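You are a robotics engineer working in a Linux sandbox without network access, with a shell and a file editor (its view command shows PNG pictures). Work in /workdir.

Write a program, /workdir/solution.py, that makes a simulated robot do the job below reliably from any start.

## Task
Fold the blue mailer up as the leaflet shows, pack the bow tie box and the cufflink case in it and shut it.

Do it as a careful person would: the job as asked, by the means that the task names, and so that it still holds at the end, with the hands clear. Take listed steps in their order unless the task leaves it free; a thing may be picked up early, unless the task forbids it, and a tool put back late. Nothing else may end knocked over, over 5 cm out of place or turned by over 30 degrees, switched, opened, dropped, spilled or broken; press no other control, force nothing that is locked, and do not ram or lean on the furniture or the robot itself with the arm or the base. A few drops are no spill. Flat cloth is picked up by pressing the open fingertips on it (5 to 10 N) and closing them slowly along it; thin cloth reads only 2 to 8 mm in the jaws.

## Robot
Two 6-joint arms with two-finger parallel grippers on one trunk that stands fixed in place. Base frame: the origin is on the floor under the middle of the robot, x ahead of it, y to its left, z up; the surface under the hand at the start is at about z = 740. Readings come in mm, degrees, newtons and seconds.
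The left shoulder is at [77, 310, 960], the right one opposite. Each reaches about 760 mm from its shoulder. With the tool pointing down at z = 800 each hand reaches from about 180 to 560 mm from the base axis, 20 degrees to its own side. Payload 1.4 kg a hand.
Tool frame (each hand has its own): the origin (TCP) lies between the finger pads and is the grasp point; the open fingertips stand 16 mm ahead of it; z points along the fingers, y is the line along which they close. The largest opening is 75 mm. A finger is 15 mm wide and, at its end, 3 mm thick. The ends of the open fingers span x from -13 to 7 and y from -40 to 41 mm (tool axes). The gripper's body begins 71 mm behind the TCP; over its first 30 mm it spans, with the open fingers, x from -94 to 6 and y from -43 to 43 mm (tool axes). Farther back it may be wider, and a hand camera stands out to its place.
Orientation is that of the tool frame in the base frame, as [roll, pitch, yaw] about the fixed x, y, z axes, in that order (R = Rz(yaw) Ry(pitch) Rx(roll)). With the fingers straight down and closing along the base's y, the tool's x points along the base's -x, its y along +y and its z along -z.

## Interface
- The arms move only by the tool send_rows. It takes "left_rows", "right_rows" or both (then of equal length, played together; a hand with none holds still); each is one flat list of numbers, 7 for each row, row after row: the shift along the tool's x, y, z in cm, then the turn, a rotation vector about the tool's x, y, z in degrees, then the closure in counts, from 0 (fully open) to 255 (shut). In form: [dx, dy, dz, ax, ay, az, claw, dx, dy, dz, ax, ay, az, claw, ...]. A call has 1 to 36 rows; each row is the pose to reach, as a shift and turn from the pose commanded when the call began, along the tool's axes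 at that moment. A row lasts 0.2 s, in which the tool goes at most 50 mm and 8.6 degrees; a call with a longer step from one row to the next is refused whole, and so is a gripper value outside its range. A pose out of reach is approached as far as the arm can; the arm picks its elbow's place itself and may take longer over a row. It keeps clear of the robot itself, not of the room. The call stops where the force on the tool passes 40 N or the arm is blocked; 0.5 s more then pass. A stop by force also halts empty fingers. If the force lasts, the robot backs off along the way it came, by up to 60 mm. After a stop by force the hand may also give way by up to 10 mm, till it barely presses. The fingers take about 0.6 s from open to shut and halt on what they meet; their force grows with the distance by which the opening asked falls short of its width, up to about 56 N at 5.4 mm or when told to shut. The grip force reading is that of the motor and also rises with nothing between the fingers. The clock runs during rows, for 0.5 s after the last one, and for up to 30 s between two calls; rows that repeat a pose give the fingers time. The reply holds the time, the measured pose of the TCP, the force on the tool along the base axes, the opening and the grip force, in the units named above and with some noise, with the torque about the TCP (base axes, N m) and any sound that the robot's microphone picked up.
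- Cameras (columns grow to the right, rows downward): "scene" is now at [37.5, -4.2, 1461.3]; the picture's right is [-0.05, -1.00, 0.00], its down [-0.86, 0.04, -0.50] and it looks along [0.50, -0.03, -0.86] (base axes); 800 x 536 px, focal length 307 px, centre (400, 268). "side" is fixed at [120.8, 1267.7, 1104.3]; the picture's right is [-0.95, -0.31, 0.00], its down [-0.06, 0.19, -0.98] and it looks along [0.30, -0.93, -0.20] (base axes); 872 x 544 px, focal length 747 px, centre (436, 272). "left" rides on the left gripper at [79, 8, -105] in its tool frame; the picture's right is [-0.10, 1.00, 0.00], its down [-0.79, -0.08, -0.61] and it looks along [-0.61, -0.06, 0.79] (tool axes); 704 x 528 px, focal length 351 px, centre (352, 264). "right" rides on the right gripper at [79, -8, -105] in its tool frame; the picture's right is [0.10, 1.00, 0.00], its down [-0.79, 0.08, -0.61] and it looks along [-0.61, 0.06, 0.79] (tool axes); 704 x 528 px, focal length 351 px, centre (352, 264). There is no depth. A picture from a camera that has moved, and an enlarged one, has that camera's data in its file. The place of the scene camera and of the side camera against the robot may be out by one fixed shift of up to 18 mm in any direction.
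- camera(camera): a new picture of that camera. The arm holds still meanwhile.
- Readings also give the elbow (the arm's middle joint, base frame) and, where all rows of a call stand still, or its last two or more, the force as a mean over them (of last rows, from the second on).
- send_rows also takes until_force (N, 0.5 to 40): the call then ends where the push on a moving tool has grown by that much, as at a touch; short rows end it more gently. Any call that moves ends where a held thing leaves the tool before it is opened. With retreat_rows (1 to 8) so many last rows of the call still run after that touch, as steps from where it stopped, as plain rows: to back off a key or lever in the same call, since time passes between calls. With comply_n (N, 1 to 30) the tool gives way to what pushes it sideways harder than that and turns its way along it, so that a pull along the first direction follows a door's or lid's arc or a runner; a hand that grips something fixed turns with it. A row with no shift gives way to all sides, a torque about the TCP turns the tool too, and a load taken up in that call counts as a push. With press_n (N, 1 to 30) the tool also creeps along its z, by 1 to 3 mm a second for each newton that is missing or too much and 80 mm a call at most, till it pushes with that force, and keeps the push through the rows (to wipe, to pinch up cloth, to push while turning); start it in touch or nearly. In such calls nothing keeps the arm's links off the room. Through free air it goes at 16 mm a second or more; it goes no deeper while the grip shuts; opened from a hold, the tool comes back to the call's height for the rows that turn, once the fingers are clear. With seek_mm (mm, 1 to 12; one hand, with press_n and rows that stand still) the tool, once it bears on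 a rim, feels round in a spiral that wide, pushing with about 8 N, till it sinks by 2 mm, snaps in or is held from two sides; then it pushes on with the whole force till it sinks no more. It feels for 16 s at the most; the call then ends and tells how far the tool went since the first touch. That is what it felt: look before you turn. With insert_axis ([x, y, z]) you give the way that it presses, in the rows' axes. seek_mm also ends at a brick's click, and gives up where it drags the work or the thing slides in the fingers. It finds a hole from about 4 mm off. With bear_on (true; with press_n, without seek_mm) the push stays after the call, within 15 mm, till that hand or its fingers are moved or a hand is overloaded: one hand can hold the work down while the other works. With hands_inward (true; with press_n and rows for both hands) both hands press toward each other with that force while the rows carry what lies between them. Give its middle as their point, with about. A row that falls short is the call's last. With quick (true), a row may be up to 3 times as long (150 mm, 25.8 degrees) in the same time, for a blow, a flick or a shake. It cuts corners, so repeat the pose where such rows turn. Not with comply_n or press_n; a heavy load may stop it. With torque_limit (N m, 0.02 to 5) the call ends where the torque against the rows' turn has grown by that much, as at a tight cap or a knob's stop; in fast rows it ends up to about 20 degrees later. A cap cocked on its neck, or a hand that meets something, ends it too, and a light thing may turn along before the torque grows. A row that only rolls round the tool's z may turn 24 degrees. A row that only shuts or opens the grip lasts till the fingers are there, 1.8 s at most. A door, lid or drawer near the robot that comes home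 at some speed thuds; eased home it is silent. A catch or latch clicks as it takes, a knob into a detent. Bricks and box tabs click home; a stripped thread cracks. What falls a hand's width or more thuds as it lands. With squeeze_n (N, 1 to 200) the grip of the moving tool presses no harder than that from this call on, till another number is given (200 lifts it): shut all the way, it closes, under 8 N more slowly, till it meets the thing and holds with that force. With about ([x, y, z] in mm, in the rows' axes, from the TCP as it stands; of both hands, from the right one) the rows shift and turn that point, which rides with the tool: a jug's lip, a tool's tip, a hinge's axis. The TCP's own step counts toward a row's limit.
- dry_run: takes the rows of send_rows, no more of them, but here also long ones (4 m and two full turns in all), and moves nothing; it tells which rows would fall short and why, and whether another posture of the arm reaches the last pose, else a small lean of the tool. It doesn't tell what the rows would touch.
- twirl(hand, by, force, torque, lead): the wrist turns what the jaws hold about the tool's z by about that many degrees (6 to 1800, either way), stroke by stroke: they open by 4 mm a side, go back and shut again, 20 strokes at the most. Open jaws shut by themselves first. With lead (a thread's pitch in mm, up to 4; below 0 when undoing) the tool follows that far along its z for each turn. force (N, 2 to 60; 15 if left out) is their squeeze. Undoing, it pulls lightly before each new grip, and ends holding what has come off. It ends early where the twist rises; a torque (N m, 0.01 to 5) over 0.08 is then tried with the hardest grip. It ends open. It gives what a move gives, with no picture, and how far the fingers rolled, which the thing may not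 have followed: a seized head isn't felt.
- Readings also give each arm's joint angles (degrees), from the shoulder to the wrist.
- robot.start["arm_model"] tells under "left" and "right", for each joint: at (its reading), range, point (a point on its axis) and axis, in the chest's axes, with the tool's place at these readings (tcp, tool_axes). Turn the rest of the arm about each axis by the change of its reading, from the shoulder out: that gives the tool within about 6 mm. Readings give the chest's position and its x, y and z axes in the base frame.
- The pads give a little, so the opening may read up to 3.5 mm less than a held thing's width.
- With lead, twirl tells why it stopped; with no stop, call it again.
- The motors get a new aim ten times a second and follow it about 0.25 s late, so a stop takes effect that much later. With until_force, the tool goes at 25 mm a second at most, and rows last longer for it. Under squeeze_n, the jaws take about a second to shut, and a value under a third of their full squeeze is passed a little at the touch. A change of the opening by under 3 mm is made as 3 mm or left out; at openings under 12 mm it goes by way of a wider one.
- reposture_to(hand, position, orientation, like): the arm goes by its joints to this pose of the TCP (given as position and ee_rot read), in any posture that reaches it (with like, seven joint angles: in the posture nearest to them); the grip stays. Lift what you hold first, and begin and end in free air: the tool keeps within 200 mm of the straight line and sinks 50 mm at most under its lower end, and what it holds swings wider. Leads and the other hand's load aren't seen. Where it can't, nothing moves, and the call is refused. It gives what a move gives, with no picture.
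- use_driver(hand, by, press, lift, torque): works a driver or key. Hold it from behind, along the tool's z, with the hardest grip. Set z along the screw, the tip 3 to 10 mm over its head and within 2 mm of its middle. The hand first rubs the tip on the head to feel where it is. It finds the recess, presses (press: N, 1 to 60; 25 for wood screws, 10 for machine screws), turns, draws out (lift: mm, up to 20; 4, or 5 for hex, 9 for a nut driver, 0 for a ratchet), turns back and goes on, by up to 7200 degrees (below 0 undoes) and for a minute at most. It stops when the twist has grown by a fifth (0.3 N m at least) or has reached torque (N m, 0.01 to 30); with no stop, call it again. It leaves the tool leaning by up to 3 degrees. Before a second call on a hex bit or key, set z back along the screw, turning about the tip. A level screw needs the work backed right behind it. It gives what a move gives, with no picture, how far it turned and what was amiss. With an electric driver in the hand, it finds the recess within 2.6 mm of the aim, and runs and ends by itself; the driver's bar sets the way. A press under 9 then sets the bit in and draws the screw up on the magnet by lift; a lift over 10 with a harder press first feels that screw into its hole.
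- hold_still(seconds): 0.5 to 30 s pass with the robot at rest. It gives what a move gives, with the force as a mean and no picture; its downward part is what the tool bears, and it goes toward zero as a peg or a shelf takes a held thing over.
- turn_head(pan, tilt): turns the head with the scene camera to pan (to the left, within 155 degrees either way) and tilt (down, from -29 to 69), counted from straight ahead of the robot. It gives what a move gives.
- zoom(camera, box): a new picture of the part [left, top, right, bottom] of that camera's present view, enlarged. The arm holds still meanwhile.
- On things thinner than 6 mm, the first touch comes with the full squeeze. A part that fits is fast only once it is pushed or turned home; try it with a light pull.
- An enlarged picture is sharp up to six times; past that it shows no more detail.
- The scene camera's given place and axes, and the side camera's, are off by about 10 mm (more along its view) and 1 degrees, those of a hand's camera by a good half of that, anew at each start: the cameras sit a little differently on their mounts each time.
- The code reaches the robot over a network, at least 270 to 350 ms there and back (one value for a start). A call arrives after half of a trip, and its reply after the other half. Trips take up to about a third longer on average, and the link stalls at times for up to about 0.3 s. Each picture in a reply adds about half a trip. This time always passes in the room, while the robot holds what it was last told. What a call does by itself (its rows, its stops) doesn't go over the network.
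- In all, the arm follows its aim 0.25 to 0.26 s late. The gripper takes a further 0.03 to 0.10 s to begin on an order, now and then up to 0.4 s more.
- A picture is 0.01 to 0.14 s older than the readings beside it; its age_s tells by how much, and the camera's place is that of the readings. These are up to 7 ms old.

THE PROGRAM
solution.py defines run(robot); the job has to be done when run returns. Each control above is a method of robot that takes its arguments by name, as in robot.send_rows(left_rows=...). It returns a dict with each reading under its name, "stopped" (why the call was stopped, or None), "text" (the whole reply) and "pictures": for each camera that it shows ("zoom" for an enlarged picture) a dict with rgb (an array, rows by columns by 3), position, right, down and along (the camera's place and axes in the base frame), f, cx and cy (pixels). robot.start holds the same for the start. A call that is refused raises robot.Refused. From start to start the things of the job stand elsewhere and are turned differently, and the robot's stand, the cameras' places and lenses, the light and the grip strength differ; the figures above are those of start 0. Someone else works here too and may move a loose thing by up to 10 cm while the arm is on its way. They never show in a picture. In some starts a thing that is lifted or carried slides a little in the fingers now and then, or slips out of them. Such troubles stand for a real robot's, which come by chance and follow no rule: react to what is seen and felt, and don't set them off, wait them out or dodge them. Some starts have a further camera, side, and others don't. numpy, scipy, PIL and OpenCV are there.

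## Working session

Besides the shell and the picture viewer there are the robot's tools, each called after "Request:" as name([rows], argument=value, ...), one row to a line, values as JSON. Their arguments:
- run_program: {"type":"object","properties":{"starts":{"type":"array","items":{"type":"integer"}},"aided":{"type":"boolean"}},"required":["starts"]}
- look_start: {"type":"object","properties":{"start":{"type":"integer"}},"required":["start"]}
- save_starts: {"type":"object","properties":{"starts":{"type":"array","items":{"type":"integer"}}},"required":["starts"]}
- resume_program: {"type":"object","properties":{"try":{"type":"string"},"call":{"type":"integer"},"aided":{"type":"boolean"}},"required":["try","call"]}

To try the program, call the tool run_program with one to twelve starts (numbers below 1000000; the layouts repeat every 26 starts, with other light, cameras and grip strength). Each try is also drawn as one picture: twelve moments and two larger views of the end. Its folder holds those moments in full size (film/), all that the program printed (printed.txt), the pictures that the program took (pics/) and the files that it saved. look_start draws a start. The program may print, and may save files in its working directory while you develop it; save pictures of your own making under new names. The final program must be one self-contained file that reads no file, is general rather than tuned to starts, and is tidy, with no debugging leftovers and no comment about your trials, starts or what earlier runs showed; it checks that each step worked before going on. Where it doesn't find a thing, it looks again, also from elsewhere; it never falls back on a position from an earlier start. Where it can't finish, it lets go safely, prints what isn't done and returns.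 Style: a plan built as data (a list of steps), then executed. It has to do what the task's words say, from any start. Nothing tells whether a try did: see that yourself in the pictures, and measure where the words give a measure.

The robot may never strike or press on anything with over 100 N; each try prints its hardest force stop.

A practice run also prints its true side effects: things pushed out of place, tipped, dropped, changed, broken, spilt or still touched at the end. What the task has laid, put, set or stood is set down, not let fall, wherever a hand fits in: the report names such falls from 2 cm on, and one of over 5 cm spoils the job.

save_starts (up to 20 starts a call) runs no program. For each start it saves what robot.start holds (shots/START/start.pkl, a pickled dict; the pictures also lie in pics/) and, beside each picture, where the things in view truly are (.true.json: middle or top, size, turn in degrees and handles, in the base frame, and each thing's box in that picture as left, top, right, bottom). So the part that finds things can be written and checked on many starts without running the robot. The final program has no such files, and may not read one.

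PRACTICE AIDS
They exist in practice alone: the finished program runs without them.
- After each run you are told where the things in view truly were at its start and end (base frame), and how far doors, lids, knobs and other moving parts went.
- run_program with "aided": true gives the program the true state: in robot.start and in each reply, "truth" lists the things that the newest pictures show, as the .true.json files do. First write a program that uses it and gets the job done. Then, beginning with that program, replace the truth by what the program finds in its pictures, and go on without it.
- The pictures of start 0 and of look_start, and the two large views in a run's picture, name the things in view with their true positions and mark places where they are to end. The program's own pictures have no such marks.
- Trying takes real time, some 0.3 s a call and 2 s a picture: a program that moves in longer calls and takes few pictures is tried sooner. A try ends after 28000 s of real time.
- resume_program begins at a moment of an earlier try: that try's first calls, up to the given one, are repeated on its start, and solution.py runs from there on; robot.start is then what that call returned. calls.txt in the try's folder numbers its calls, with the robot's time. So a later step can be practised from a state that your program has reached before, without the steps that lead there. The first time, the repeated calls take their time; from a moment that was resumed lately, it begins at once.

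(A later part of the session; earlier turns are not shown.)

```bash
cd /workdir && ls && wc -l src/* && cat src/1_geom.py
```

```text
dev
pics
runs
shots
solution.py
src
src_046
start0
view
  221 src/1_geom.py
  470 src/2_vision.py
  284 src/3_motion.py
  474 src/4_moves.py
  428 src/5_job.py
 1877 total
"""Fold the blue mailer, pack the bow tie box and the cufflink case in it and shut it.

Lengths are in mm, angles in degrees, forces in newtons. The mailer's own frame has its origin
on the table under the middle of the floor panel, u along the floor and v toward the lid.
"""
import contextlib
import functools
import itertools
import re
from collections import namedtuple

import cv2
import numpy as np
from scipy.ndimage import map_coordinates
from scipy.spatial.transform import Rotation

TABLE = 740.0
CARD = 3.0
LEFT, RIGHT = -1, 1
SIDES = (LEFT, RIGHT)


class Setback(Exception):
    """A step did not have its effect."""


class OutOfReach(Setback):
    """The mailer lies where the arms cannot work on it."""


# ---------------------------------------------------------------- geometry

def vec(*values):
    return np.array(values, float)


X, Y, Z = np.eye(3)


def sin(angle):
    return np.sin(np.radians(angle))


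def cos(angle):
    return np.cos(np.radians(angle))


def wrap(angle, period=360):
    return (angle + period / 2) % period - period / 2


def unit(v):
    return v / (np.linalg.norm(v, axis=-1, keepdims=True) + 1e-12)


def turn(rotvec):
    """The matrix of a rotation vector."""
    return cv2.Rodrigues(np.radians(rotvec))[0]


def rotvec(matrix):
    return Rotation.from_matrix(matrix).as_rotvec(degrees=True)


def tool_axes(along, camera_side):
    """Tool axes with the fingers along one direction and the hand camera toward another."""
    z = unit(vec(*along))
    x = unit(vec(*camera_side) - z * np.dot(camera_side, z))
    return np.column_stack([x, np.cross(z, x), z])


def solve(residuals, x, mean, sigma, scale, rounds=3):
    """Gauss-Newton with a Cauchy loss on the residuals and a normal prior on x."""
    x = np.array(x, float)
    for _ in range(rounds):
        r = residuals(x)
        slopes = np.column_stack([(residuals(x + d) - r) / 0.02 for d in 0.02 * np.eye(len(x))])
        weighted = slopes.T / (scale ** 2 + r ** 2)
        prior = 1 / np.square(sigma)
        x -= np.linalg.solve(weighted @ slopes + np.diag(prior), weighted @ r + prior * (x - mean))
    return x


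# ---------------------------------------------------------------- the arm's kinematics

JOINT_MIN = vec(-148, -88, 2, -88, 2, -113)
JOINT_MAX = vec(173, 118, 175, 85, 178, 113)
LINKS = [vec(20, 0, 0), vec(0, 0, 264), vec(-60, 0, 245), vec(0, 0, 74), vec(0, 0, 0),
         vec(44, 0, 182.3)]
TCP_TO_TIP = vec(0, 0, 16)


def shoulder(side):
    return vec(60, -300 * side, 960)


def forward(side, joints):
    """The fingertip's place, the tool's axes, and each joint's place and axis."""
    place, axes, hinges = shoulder(side), np.eye(3), []
    for axis, angle, link in zip((side * Z, Y, Y, Y, side * X, side * Z),
                                 joints - vec(0, 0, 0, 0, 90, 0), LINKS):
        hinges.append((place, axes @ axis))
        axes = axes @ turn(axis * angle)
        place = place + axes @ link
    return place, axes, hinges


def inverse(side, tip, axes):
    """The joint angles for a fingertip pose, or None if the arm cannot take it."""
    wrist = tip - axes @ LINKS[5] - shoulder(side)
    swing = np.degrees(np.arctan2(wrist[1], wrist[0]))
    local = turn(-swing * Z) @ axes
    lean = -np.degrees(np.arcsin(local[1, 2]))
    pitch = np.degrees(np.arctan2(local[0, 2], local[2, 2])) % 360
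    rest = turn(-lean * X) @ turn(-pitch * Y) @ local
    roll = np.degrees(np.arctan2(rest[1, 0], rest[0, 0]))
    out = np.hypot(*wrist[:2]) - LINKS[0][0] - LINKS[3][2] * sin(pitch)
    up = wrist[2] - LINKS[3][2] * cos(pitch)
    upper, fore = LINKS[1][2], np.linalg.norm(LINKS[2])
    bend = (out ** 2 + up ** 2 - upper ** 2 - fore ** 2) / (2 * upper * fore)
    if abs(bend) > 0.985:
        return None
    lift = np.degrees(np.arctan2(out, up)
                      - np.arctan2(fore * np.sqrt(1 - bend ** 2), upper + fore * bend))
    elbow = np.degrees(np.arccos(bend) + np.arctan2(-LINKS[2][0], LINKS[2][2]))
    joints = vec(side * swing, lift, elbow, pitch - lift - elbow, 90 + side * lean, side * roll)
    return joints if np.all((joints > JOINT_MIN) & (joints < JOINT_MAX)) else None


# ---------------------------------------------------------------- the mailer

Panel = namedtuple('Panel', 'parent hinge outward outline')


def blank_panels():
    """The panels of the flat blank, parents first. Paired ones are named (name, side)."""
    def across(*half):
        return list(half) + [(-u, v) for u, v in reversed(half)]

    def along(*half):
        return list(half) + [(u, -v) for u, v in reversed(half)]

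    def panel(parent, hinge, outward, outline):
        outline = np.array(outline, float)
        if cv2.contourArea(outline.astype(np.float32), oriented=True) < 0:
            outline = outline[::-1]
        return Panel(parent, hinge * outward + CARD / 2 * Z, outward, outline)

    panels = {
        'floor': panel(None, 0, Y, across((98.2, -59), (98.2, 59))),
        'front': panel('floor', 59, -Y, across((95, -126), (95, -59))),
        'back': panel('floor', 59, Y, across((95, 59), (95, 126))),
        'lid': panel('back', 126, Y, across((87, 126), (87, 240.6))),
        'tuck': panel('lid', 240.6, Y, across((82, 240.6), (82, 281), (76, 296), (62, 301.5))),
    }
    ear = [(95, 61.5), (144, 61.5), (149, 67), (149, 108), (124.5, 122), (95, 124)]
    wing = [(87, 129), (104, 133.5), (117, 142), (127, 153), (144, 178), (144, 213.5), (87, 234)]
    for s in SIDES:
        for name, parent, hinge, outline in (
                ('front ear', 'front', 95, [(u, -v) for u, v in ear]),
                ('back ear', 'back', 95, ear),
                ('wing', 'lid', 87, wing),
                ('outer', 'floor', 98.2, along((98.2, 60.5), (165.3, 60.5))),
                ('top', ('outer', s), 165.3, along((165.3, 56), (172, 56))),
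                ('inner', ('top', s), 172, along((172, 56), (236, 53)))):
            panels[name, s] = panel(parent, hinge, s * X, [(s * u, v) for u, v in outline])
    return panels


PANELS = blank_panels()
SWING = {name: (-3, 104) for name in PANELS} | {'lid': (-5, 94), 'tuck': (-3, 125)} \
    | {(wall + ' ear', side): (-35, 104) for wall in ('front', 'back') for side in SIDES}
PLACE = ('x', 'y', 'yaw')


class Body:
    """Something that stands on the table; its state holds x, y, yaw and any crease angles."""

    def __init__(self, state):
        self.state = dict(state)

    def __getitem__(self, key):
        return self.state.get(key, 0.0)

    def but(self, changes):
        return type(self)({**self.state, **dict(changes)})

    @property
    def origin(self):
        return vec(self['x'], self['y'], TABLE)

    @property
    def axes(self):
        return turn(self['yaw'] * Z)

    def world(self, point):
        return self.origin + np.asarray(point, float) @ self.axes.T

    def local(self, point):
        return (point - self.origin) @ self.axes


class Mailer(Body):
    def frames(self):
        """For each panel, the turn and shift that take the flat blank to its place."""
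        frames = {'floor': (self.axes, self.origin)}
        for name, panel in PANELS.items():
            if panel.parent:
                axes, origin = frames[panel.parent]
                fold = turn(self[name] * vec(panel.outward[1], -panel.outward[0], 0))
                frames[name] = axes @ fold, origin + axes @ (panel.hinge - fold @ panel.hinge)
        return frames

    def corners(self):
        """Each panel's corners in the base frame."""
        return [origin + PANELS[name].outline @ axes[:, :2].T + CARD / 2 * axes[:, 2]
                for name, (axes, origin) in self.frames().items()]

    def floor_under(self, point):
        """The height of what a thing at this point rests on."""
        return CARD if np.all(np.abs(self.local(point)[:2]) < (95, 59)) else 0.0
```

```bash
cd /workdir && cat src/2_vision.py
```

```text
# ---------------------------------------------------------------- pictures

Camera = namedtuple('Camera', 'place axes')
Edges = namedtuple('Edges', 'points tangents outward')


def camera_of(picture):
    axes = np.column_stack([picture[key] for key in ('right', 'down', 'along')])
    return Camera(np.array(picture['position'], float), Rotation.from_matrix(axes).as_matrix())


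def nudged(camera, change, pivot=None):
    """The camera shifted by change[:3] and turned by change[3:] about the pivot."""
    pivot = camera.place if pivot is None else pivot
    spin = turn(change[3:])
    return Camera(pivot + spin @ (camera.place - pivot) + change[:3], spin @ camera.axes)


class View:
    """A picture with the camera that took it, and its colour maps.

    Blue that shows beyond x = `horizon` on the table may be the leaflet's.
    """

    def __init__(self, picture, camera=None, horizon=np.inf):
        self.horizon = horizon
        self.rgb = np.asarray(picture['rgb'])
        self.camera = camera or camera_of(picture)
        self.focal = picture['f']
        self.centre = vec(picture['cx'], picture['cy']) - 0.5
        self.size = np.array(self.rgb.shape[1::-1])
        red, green, blue = cv2.split(cv2.GaussianBlur(self.rgb.astype(np.float32), (0, 0), 0.8))
        total = red + green + blue + 30
        self.blue, self.red = (blue - red) / total, (red - green) / total
        self.light = np.log(total)

    def card(self):
        """Which of every third pixel show the mailer's blue."""
        rows, columns = np.mgrid[:self.size[1]:3, :self.size[0]:3]
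        pixels = (np.stack([columns, rows], -1) - self.centre) / self.focal
        rays = np.pad(pixels, ((0, 0), (0, 0), (0, 1)), constant_values=1) @ self.camera.axes.T
        x, _, z = self.camera.place
        near = rays[..., 0] * (z - TABLE) < (self.horizon - x) * np.maximum(-rays[..., 2], 1e-3)
        return near & (self.blue[::3, ::3] > 0.15)

    def project(self, points, camera=None):
        camera = camera or self.camera
        local = (points - camera.place) @ camera.axes
        return self.centre + self.focal * local[..., :2] / np.maximum(local[..., 2:], 1)

    def scale(self, point):
        """Pixels for each mm at a point."""
        return self.focal / np.linalg.norm(point - self.camera.place)

    def shows(self, pixels):
        return np.all((pixels > 3) & (pixels < self.size - 4), axis=-1)

    @staticmethod
    def sample(image, pixels, mode='nearest'):
        return map_coordinates(image, [pixels[..., 1], pixels[..., 0]], order=1, mode=mode)

    def from_above(self, image, xs, ys, height):
        """One of the maps, resampled on a level grid: rows along x, columns along y."""
        x, y = np.meshgrid(xs, ys, indexing='ij')
        grid = np.stack([x, y, np.full_like(x, TABLE + height)], -1)
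        return self.sample(image, self.project(grid), 'constant').astype(np.float32)

    def normals(self, edges, camera=None):
        """Where edge points fall in the picture, and their outward normals there."""
        pixels = self.project(edges.points, camera)
        tangents = unit(self.project(edges.points + edges.tangents, camera) - pixels)
        normals = tangents[:, ::-1] * vec(1, -1)
        outward = self.project(edges.points + edges.outward, camera) - pixels
        return pixels, normals * np.where(np.sum(normals * outward, 1) < 0, -1, 1)[:, None]

    def match(self, edges, reach, contrast, camera=None):
        """Searches across each edge point for the picture's edge.

        Returns the pixels found, the normals, and which points have found one.
        """
        pixels, normals = self.normals(edges, camera)
        steps = np.arange(-reach - 1, reach + 1.1, 0.5)
        line = pixels[:, None] + steps[:, None] * normals[:, None]

        def drop(image):
            values = self.sample(image, line)
            return values[:, :-4] - values[:, 4:]

        strength, steps = contrast(self, drop), steps[2:-2]
        best = np.argmax(strength * np.exp(-0.7 * (steps / reach) ** 2), 1)
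        best = np.clip(best, 1, len(steps) - 2)
        before, peak, after = (strength[np.arange(len(best)), best + k] for k in (-1, 0, 1))
        fine = 0.25 * (before - after) / np.minimum(before - 2 * peak + after, -1e-6)
        found = pixels + (steps[best] + np.clip(fine, -0.5, 0.5))[:, None] * normals
        return found, normals, (peak > 1) & self.shows(pixels)


def blue_ends(view, drop):
    """Edge contrast (1 is just enough) where blue card gives way to something else."""
    return drop(view.blue) / 0.05


def outline_points(outline, spacing):
    """Points round a counter-clockwise outline, with their tangents and outward normals."""
    rows = []
    for a, b in zip(outline, np.roll(outline, -1, 0)):
        count, (du, dv) = int(np.linalg.norm(b - a) / spacing), unit(b - a)
        rows += [(*(a + (b - a) * (k + 0.5) / count), 0, du, dv, 0, dv, -du, 0)
                 for k in range(count)]
    return Edges(*np.split(np.array(rows), 3, axis=1))


def within(outline, points, margin=0.0):
    """Which points lie in a convex, counter-clockwise outline."""
    inward = unit(np.roll(outline, -1, 0) - outline)[:, ::-1] * vec(-1, 1)
    return np.all(points[:, :2] @ inward.T - np.sum(outline * inward, 1) > -margin, axis=1)


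def blank_outline():
    """The rim of the flat blank's upper face."""
    parts = [outline_points(panel.outline, 4) for panel in PANELS.values()]
    points, tangents, outward = (np.vstack(column) for column in zip(*parts))
    free = np.linalg.norm(points - vec(0, -126, 0), axis=1) > 14
    for panel in PANELS.values():
        free &= ~within(panel.outline, points + 6 * outward, 1)
    return Edges(points[free] + CARD * Z, tangents[free], outward[free])


BLANK = blank_outline()


def placed(edges, body):
    return Edges(body.world(edges.points), edges.tangents @ body.axes.T,
                 edges.outward @ body.axes.T)


def find_table_edge(view):
    """The x of the table's wooden near edge; a hidden edge lies under the robot."""
    xs, ys = np.arange(190., 400, 2), np.arange(-450., 450, 5)
    wood = (view.from_above(view.blue, xs, ys, 0) < -0.09) & \
           (view.from_above(view.red, xs, ys, 0) > 0.04)
    rows = xs[wood.mean(1) > 0.3]
    return rows.max() if len(rows) else 150.0


def silhouette(view, mailer, cell, half):
    """The patch of table that the mailer hides from a view, on a grid round its origin."""
    shape, eye = np.zeros((2 * half + 1, 2 * half + 1), np.float32), view.camera.place
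    for rays in (corners - eye for corners in mailer.corners()):
        ground = eye + rays * (TABLE + CARD - eye[2]) / rays[:, 2:] - mailer.origin
        cv2.fillConvexPoly(shape, np.round(ground[:, 1::-1] / cell + half).astype(np.int32), 1)
    return shape


def search_mailer(view, mailer, spins):
    """The mailer's rough place, by matching its shape all over the table at several turns."""
    cell, half = 4.0, 90
    xs, ys = np.arange(-150, 1150, cell), np.arange(-760, 760, cell)
    blue = (view.from_above(view.blue, xs, ys, CARD) > 0.1).astype(np.float32)
    fits = []
    for spin in spins:
        turned = mailer.but({'yaw': wrap(mailer['yaw'] + spin)})
        shape = silhouette(view, turned, cell, half)
        rim = cv2.dilate(shape, np.ones((9, 9))) - shape
        score = cv2.matchTemplate(blue, (shape - rim) / shape.sum(), cv2.TM_CCORR)
        _, top, _, (column, row) = cv2.minMaxLoc(score)
        fits.append((top, turned.but({'x': xs[row + half], 'y': ys[column + half]})))
    top, found = max(fits, key=lambda fit: fit[0])
    if top < 0.55:
        raise Setback('the mailer is not in view')
    return found


def fit_rigid(view, body, edges, contrast, reaches):
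    """A rigid thing's exact place, and the share of its edges that the picture bears out."""
    x = start = vec(*(body[key] for key in PLACE))
    for reach in reaches:
        found, normals, ok = view.match(placed(edges, body), reach, contrast)

        def residuals(values):
            points = body.but(zip(PLACE, values)).world(edges.points[ok])
            return np.sum((view.project(points) - found[ok]) * normals[ok], 1)

        x = solve(residuals, x, start, vec(30, 30, 15), max(reach / 4, 0.8))
        body = body.but(zip(PLACE, x))
    return body, np.sum(np.abs(residuals(x)) < reaches[-1] / 2) / len(ok)


def panel_rims():
    """Each panel's rim in the flat blank, without the thumb notch, and which points are cut."""
    rims = {}
    for name, panel in PANELS.items():
        rim = outline_points(panel.outline, 5)
        kept = np.linalg.norm(rim.points - vec(0, -126, 0), axis=1) > 14
        cut = ~np.any([within(other.outline, rim.points + 0.5 * rim.outward, 0.1)
                       for other in PANELS.values()], 0)
        rims[name] = Edges(*(column[kept] for column in rim)), cut[kept]
    return rims


RIMS = panel_rims()
CUT = np.concatenate([cut for _, cut in RIMS.values()])
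OWNER = np.concatenate([np.full(len(cut), k) for k, (_, cut) in enumerate(RIMS.values())])


def mailer_rim(mailer, eye):
    """The rims of those faces of all panels that are turned toward the eye."""
    parts = []
    for name, (axes, origin) in mailer.frames().items():
        points, tangents, outward = RIMS[name][0]
        face = CARD * Z * ((eye - origin) @ axes[:, 2] > CARD / 2)
        parts.append((origin + (points + face) @ axes.T, tangents @ axes.T, outward @ axes.T))
    return Edges(*(np.vstack(column) for column in zip(*parts)))


def card_on_rays(mailer, eye, points, owner=-1):
    """Whether card other than its own lies before each point, and whether any lies behind it."""
    before, behind = np.zeros((2, len(points)), bool)
    for k, (name, (axes, origin)) in enumerate(mailer.frames().items()):
        start, rays = (eye - origin) @ axes, (points - eye) @ axes
        share = (CARD / 2 - start[2]) / np.where(np.abs(rays[:, 2]) < 1e-6, 1e-6, rays[:, 2])
        hit = within(PANELS[name].outline, start + share[:, None] * rays, 1) & (owner != k)
        before |= hit & (share < 0.997)
        behind |= hit & (share >= 0.997)
    return before, behind


def hangs_on(name, creases):
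    return name is not None and (name in creases or hangs_on(PANELS[name].parent, creases))


def match_rim(view, mailer, reach, unsure=()):
    """Which rim points should show in the view, and what `View.match` finds for them.

    Panels that hang on unsure creases are left out, and so are points that fall on each other.
    """
    eye = view.camera.place
    rim = mailer_rim(mailer, eye)
    pixels = view.project(rim.points)
    before, behind = card_on_rays(mailer, eye, rim.points + 3 * rim.outward, OWNER)
    sure = np.array([not hangs_on(name, unsure) for name in PANELS])[OWNER]
    used = np.flatnonzero(sure & ~before & (CUT | ~behind) & view.shows(pixels))
    cells = np.round(pixels[used] / (6 * view.scale(mailer.origin))) @ vec(1, 1000)
    used = used[np.unique(cells, return_index=True)[1]]
    on_blue = behind & (np.sum(rim.outward * unit(eye - rim.points), 1) < 0.3)

    def contrast(view, drop):
        shading = on_blue[used, None] * np.abs(drop(view.light)) / 0.08
        return np.maximum(blue_ends(view, drop), shading)

    return used, *view.match(Edges(*(column[used] for column in rim)), reach, contrast)


def stray_card(view, shapes, margin):
    """The area of blue, in square mm, that shows outside these mailers' outlines and a margin."""
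    covered, scale = np.zeros(view.card.shape, np.uint8), view.scale(shapes[0].origin) / 3
    for corners in itertools.chain(*(mailer.corners() for mailer in shapes)):
        cv2.fillConvexPoly(covered, np.round(view.project(corners) / 3).astype(np.int32), 1)
    covered = cv2.dilate(covered, np.ones((1 + 2 * round(margin * scale),) * 2))
    return np.sum(view.card & (covered == 0)) / scale ** 2


def rim_score(view, mailer, reach):
    """How well the view bears the rim out: a sum to choose by, and a share to judge by."""
    used, found, _, ok = match_rim(view, mailer, reach)
    expected = view.project(mailer_rim(mailer, view.camera.place).points[used])
    merit = ok * np.exp(-0.5 * np.sum((found - expected) ** 2, 1) / reach ** 2)
    return np.sum(merit - 0.5) - stray_card(view, [mailer], 3) / 60, np.sum(ok) / max(len(ok), 60)


def fit_mailer(view, mailer, keys, reaches, unsure=()):
    """Refines the given parts of the mailer's state."""
    eye = view.camera.place
    x = start = vec(*(mailer[key] for key in keys))
    sigma = vec(*(30 if key in ('x', 'y') else 15 if key == 'yaw' else 1.5 for key in keys))
    for reach in reaches:
        used, found, normals, ok = match_rim(view, mailer, reach, unsure)

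        def residuals(values):
            points = mailer_rim(mailer.but(zip(keys, values)), eye).points[used]
            return np.sum((view.project(points) - found) * normals, 1)[ok]

        x = solve(residuals, x, start, sigma, max(reach / 4, 0.8), 2)
        mailer = mailer.but(zip(keys, x))
    return mailer


def scan_creases(view, mailer, group):
    """The best angles for a group of creases: first over their whole swing, then near by."""
    def ranked(seeds, spacing, count, reach):
        tries = []
        for seed in seeds:
            grids = [np.unique(np.clip(seed[key] + spacing * np.arange(-count, count + 1),
                                       *SWING[key])) for key in group]
            tries += [seed.but(zip(group, angles)) for angles in itertools.product(*grids)]
        return sorted(tries, key=lambda guess: surprise(guess) - rim_score(view, guess, reach)[0])

    def surprise(guess):
        return sum(min(abs(guess[key] - mailer[key]), 20) for key in group) / 6

    step = 1 + 2 * len(group)
    return ranked([mailer] + ranked([mailer], step, 45, 2 + step)[:3], step / 3, 3, 3)[0]


def read_mailer(view, guesses, groups):
    """The mailer's state with some creases read anew, and the share of its rim that shows."""
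    creases = sum(groups, ())

    def settle(mailer):
        mailer = fit_mailer(view, mailer, PLACE, (30, 20, 12, 8, 5), creases)
        for group in groups:
            mailer = scan_creases(view, mailer, group)
        mailer = fit_mailer(view, mailer, PLACE + creases, (6, 4, 3))
        return *rim_score(view, mailer, 2), mailer

    fits = [settle(guess) for guess in guesses]
    if max(fits, key=lambda fit: fit[0])[1] < 0.8:
        fits += [settle(search_mailer(view, guess, range(-60, 61, 4))) for guess in guesses]
    _, share, mailer = max(fits, key=lambda fit: fit[0])
    return mailer, share


def red_ends(view, drop):
    return drop(view.red) / 0.05


def cream_ends(view, drop):
    return drop(view.light) / 0.08 - drop(view.blue) / 0.04


Item = namedtuple('Item', 'name size contrast red_area side')
BOW_TIE = Item('bow tie box', (110, 50, 19), cream_ends, (120, 1500), LEFT)
CUFFLINKS = Item('cufflink case', (65, 44.5, 21.5), red_ends, (1300, 7000), RIGHT)
ITEMS = (BOW_TIE, CUFFLINKS)


def footprint(item):
    return np.array([[1, -1], [1, 1], [-1, 1], [-1, -1]]) * item.size[:2] / 2


def red_patches(view, item, near_edge):
    """The middles of the red patches on the table that could belong to the item."""
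    cell = 2.0
    xs, ys = np.arange(near_edge - 10, near_edge + 540, cell), np.arange(-680, 680, cell)
    red, blue = (view.from_above(image, xs, ys, item.size[2]) for image in (view.red, view.blue))
    mask = ((red > 0.09) & (red > -0.65 * blue)).astype(np.uint8)
    mask = cv2.morphologyEx(mask, cv2.MORPH_CLOSE, np.ones((5, 5)))
    _, _, stats, middles = cv2.connectedComponentsWithStats(mask)
    return [vec(xs[0] + cell * row, ys[0] + cell * column, TABLE + item.size[2])
            for area, (column, row) in zip(stats[1:, cv2.CC_STAT_AREA] * cell ** 2, middles[1:])
            if item.red_area[0] < area < item.red_area[1]]


def fit_item(view, item, near, mailer):
    """The item's place near a point, and how well the picture bears it out."""
    points, tangents, outward = outline_points(footprint(item), 3)
    straight = np.linalg.norm(points[:, None, :2] - footprint(item), axis=2).min(1) > 6
    eye, reaches, fits = view.camera.place, view.scale(near) * vec(14, 8, 4, 3), []
    for yaw in range(0, 180, 15):
        body = Body({'x': near[0], 'y': near[1], 'yaw': yaw})
        facing = outward @ body.local(eye) > 0
        heights = np.where(facing & (item is CUFFLINKS), 3, item.size[2] - 1)
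        rim = points + (heights[:, None] + mailer.floor_under(near)) * Z
        shown = straight & ~card_on_rays(mailer, eye, body.world(rim + 3 * outward))[0]
        if shown.mean() > 0.3:
            edges = Edges(rim[shown], tangents[shown], outward[shown])
            fits.append(fit_rigid(view, body, edges, item.contrast, reaches))
    return max(fits, key=lambda fit: fit[1], default=(None, 0))


Sighting = namedtuple('Sighting', 'view camera points found normals')


def sight_blank(view, mailer, camera, pivot, reaches):
    """Pairs the blank's rim with its pixels in a view whose camera is only roughly known."""
    edges, change = placed(BLANK, mailer), np.zeros(6)
    for reach in reaches:
        found, normals, ok = view.match(edges, reach, blue_ends, nudged(camera, change, pivot))

        def residuals(values):
            pixels = view.project(edges.points, nudged(camera, values, pivot))
            return np.sum((pixels - found) * normals, 1)[ok]

        change = solve(residuals, change, 0, vec(15, 15, 15, 4, 4, 4), max(reach / 4, 0.7), 4)
    ok[ok] = np.abs(residuals(change)) < 1.2
    return Sighting(view, nudged(camera, change, pivot), BLANK.points[ok], found[ok], normals[ok])


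def find_fingertips(views, expected):
    """The pixels of the open fingers' apexes, dark against the brightest background seen."""
    backdrop = np.max([view.rgb[..., 2] for view in views], 0).astype(np.float32)
    backdrop = cv2.GaussianBlur(backdrop, (0, 0), 0.8)
    apexes = []
    for column, row in np.round(expected).astype(int):
        left, top = column - 45, row - 40
        patch = cv2.resize(backdrop[top:top + 90, left:left + 90], None, fx=4, fy=4)
        level = (np.percentile(patch[240:], 10) + np.percentile(patch[:60], 10)) / 2
        _, labels, stats, _ = cv2.connectedComponentsWithStats((patch < level).astype(np.uint8))
        rows, columns = np.nonzero(labels == 1 + np.argmax(stats[1:, cv2.CC_STAT_AREA]))
        apex = vec(columns[rows < rows.min() + 10].mean(), rows.min())
        apexes.append((apex + 0.5) / 4 - 0.5 + (left, top))
    return np.array(apexes)


# ---------------------------------------------------------------- calibration

FINGER_APEXES = np.array([[5, -38.5, 0], [5, 38.5, 0]])


class Kinematics:
    """One arm with its errors: joint zeros, the base's place and the hand camera's mount."""

    SPREAD = vec(1.5, 0.7, 0.7, 3, 2, 4, 15, 15, 4, 0.4, 0.4, 0.4, 6, 5, 6, 0.6, 0.6, 0.6)

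    def __init__(self, side, errors=np.zeros(18)):
        self.side = side
        self.zeros, self.shift, self.tilt = errors[:6], errors[6:9], turn(errors[9:12])
        self.mount_error = errors[12:]

    def pose(self, joints):
        tip, axes, _ = forward(self.side, joints + self.zeros)
        base = shoulder(self.side)
        return base + self.shift + self.tilt @ (tip - base), self.tilt @ axes

    def joints(self, tip, axes):
        base = shoulder(self.side)
        joints = inverse(self.side, base + (tip - base - self.shift) @ self.tilt,
                         self.tilt.T @ axes)
        return None if joints is None else joints - self.zeros

    def camera(self, joints, mount):
        tip, axes = self.pose(joints)
        mount = nudged(mount, self.mount_error)
        return Camera(tip + axes @ mount.place, axes @ mount.axes)


Snapshot = namedtuple('Snapshot', 'view joints mount')


def calibrate_arm(side, snapshots, mailer):
    """An arm's errors from its hand camera's pictures of the flat blank and the open fingers."""
    first = snapshots[0]
    apexes = find_fingertips([shot.view for shot in snapshots],
                             first.view.project(FINGER_APEXES, first.mount))
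    errors = np.zeros(18)
    for reaches in ((40, 30, 20, 14, 8, 5, 4), (30, 15, 8, 4), (8, 4, 3)):
        arm = Kinematics(side, errors)
        sightings = [sight_blank(shot.view, mailer, arm.camera(shot.joints, shot.mount),
                                 arm.pose(shot.joints)[0], reaches) for shot in snapshots]

        def misses(values):
            arm = Kinematics(side, values)
            return [np.sum((seen.view.project(mailer.world(seen.points),
                                              arm.camera(shot.joints, shot.mount))
                            - seen.found) * seen.normals, 1)
                    for shot, seen in zip(snapshots, sightings)]

        def residuals(values):
            fingers = first.view.project(FINGER_APEXES, nudged(first.mount, values[12:])) - apexes
            return np.concatenate(misses(values) + [fingers.ravel()] * 150)

        for scale in (40, 15, 6):
            errors = solve(residuals, errors, 0, Kinematics.SPREAD, scale)
    good = sum(len(miss) > 50 and np.median(np.abs(miss)) < 2.5 for miss in misses(errors))
    if good < 4:
        raise Setback('the hand camera pictures do not agree with each other')
    return Kinematics(side, errors)
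```

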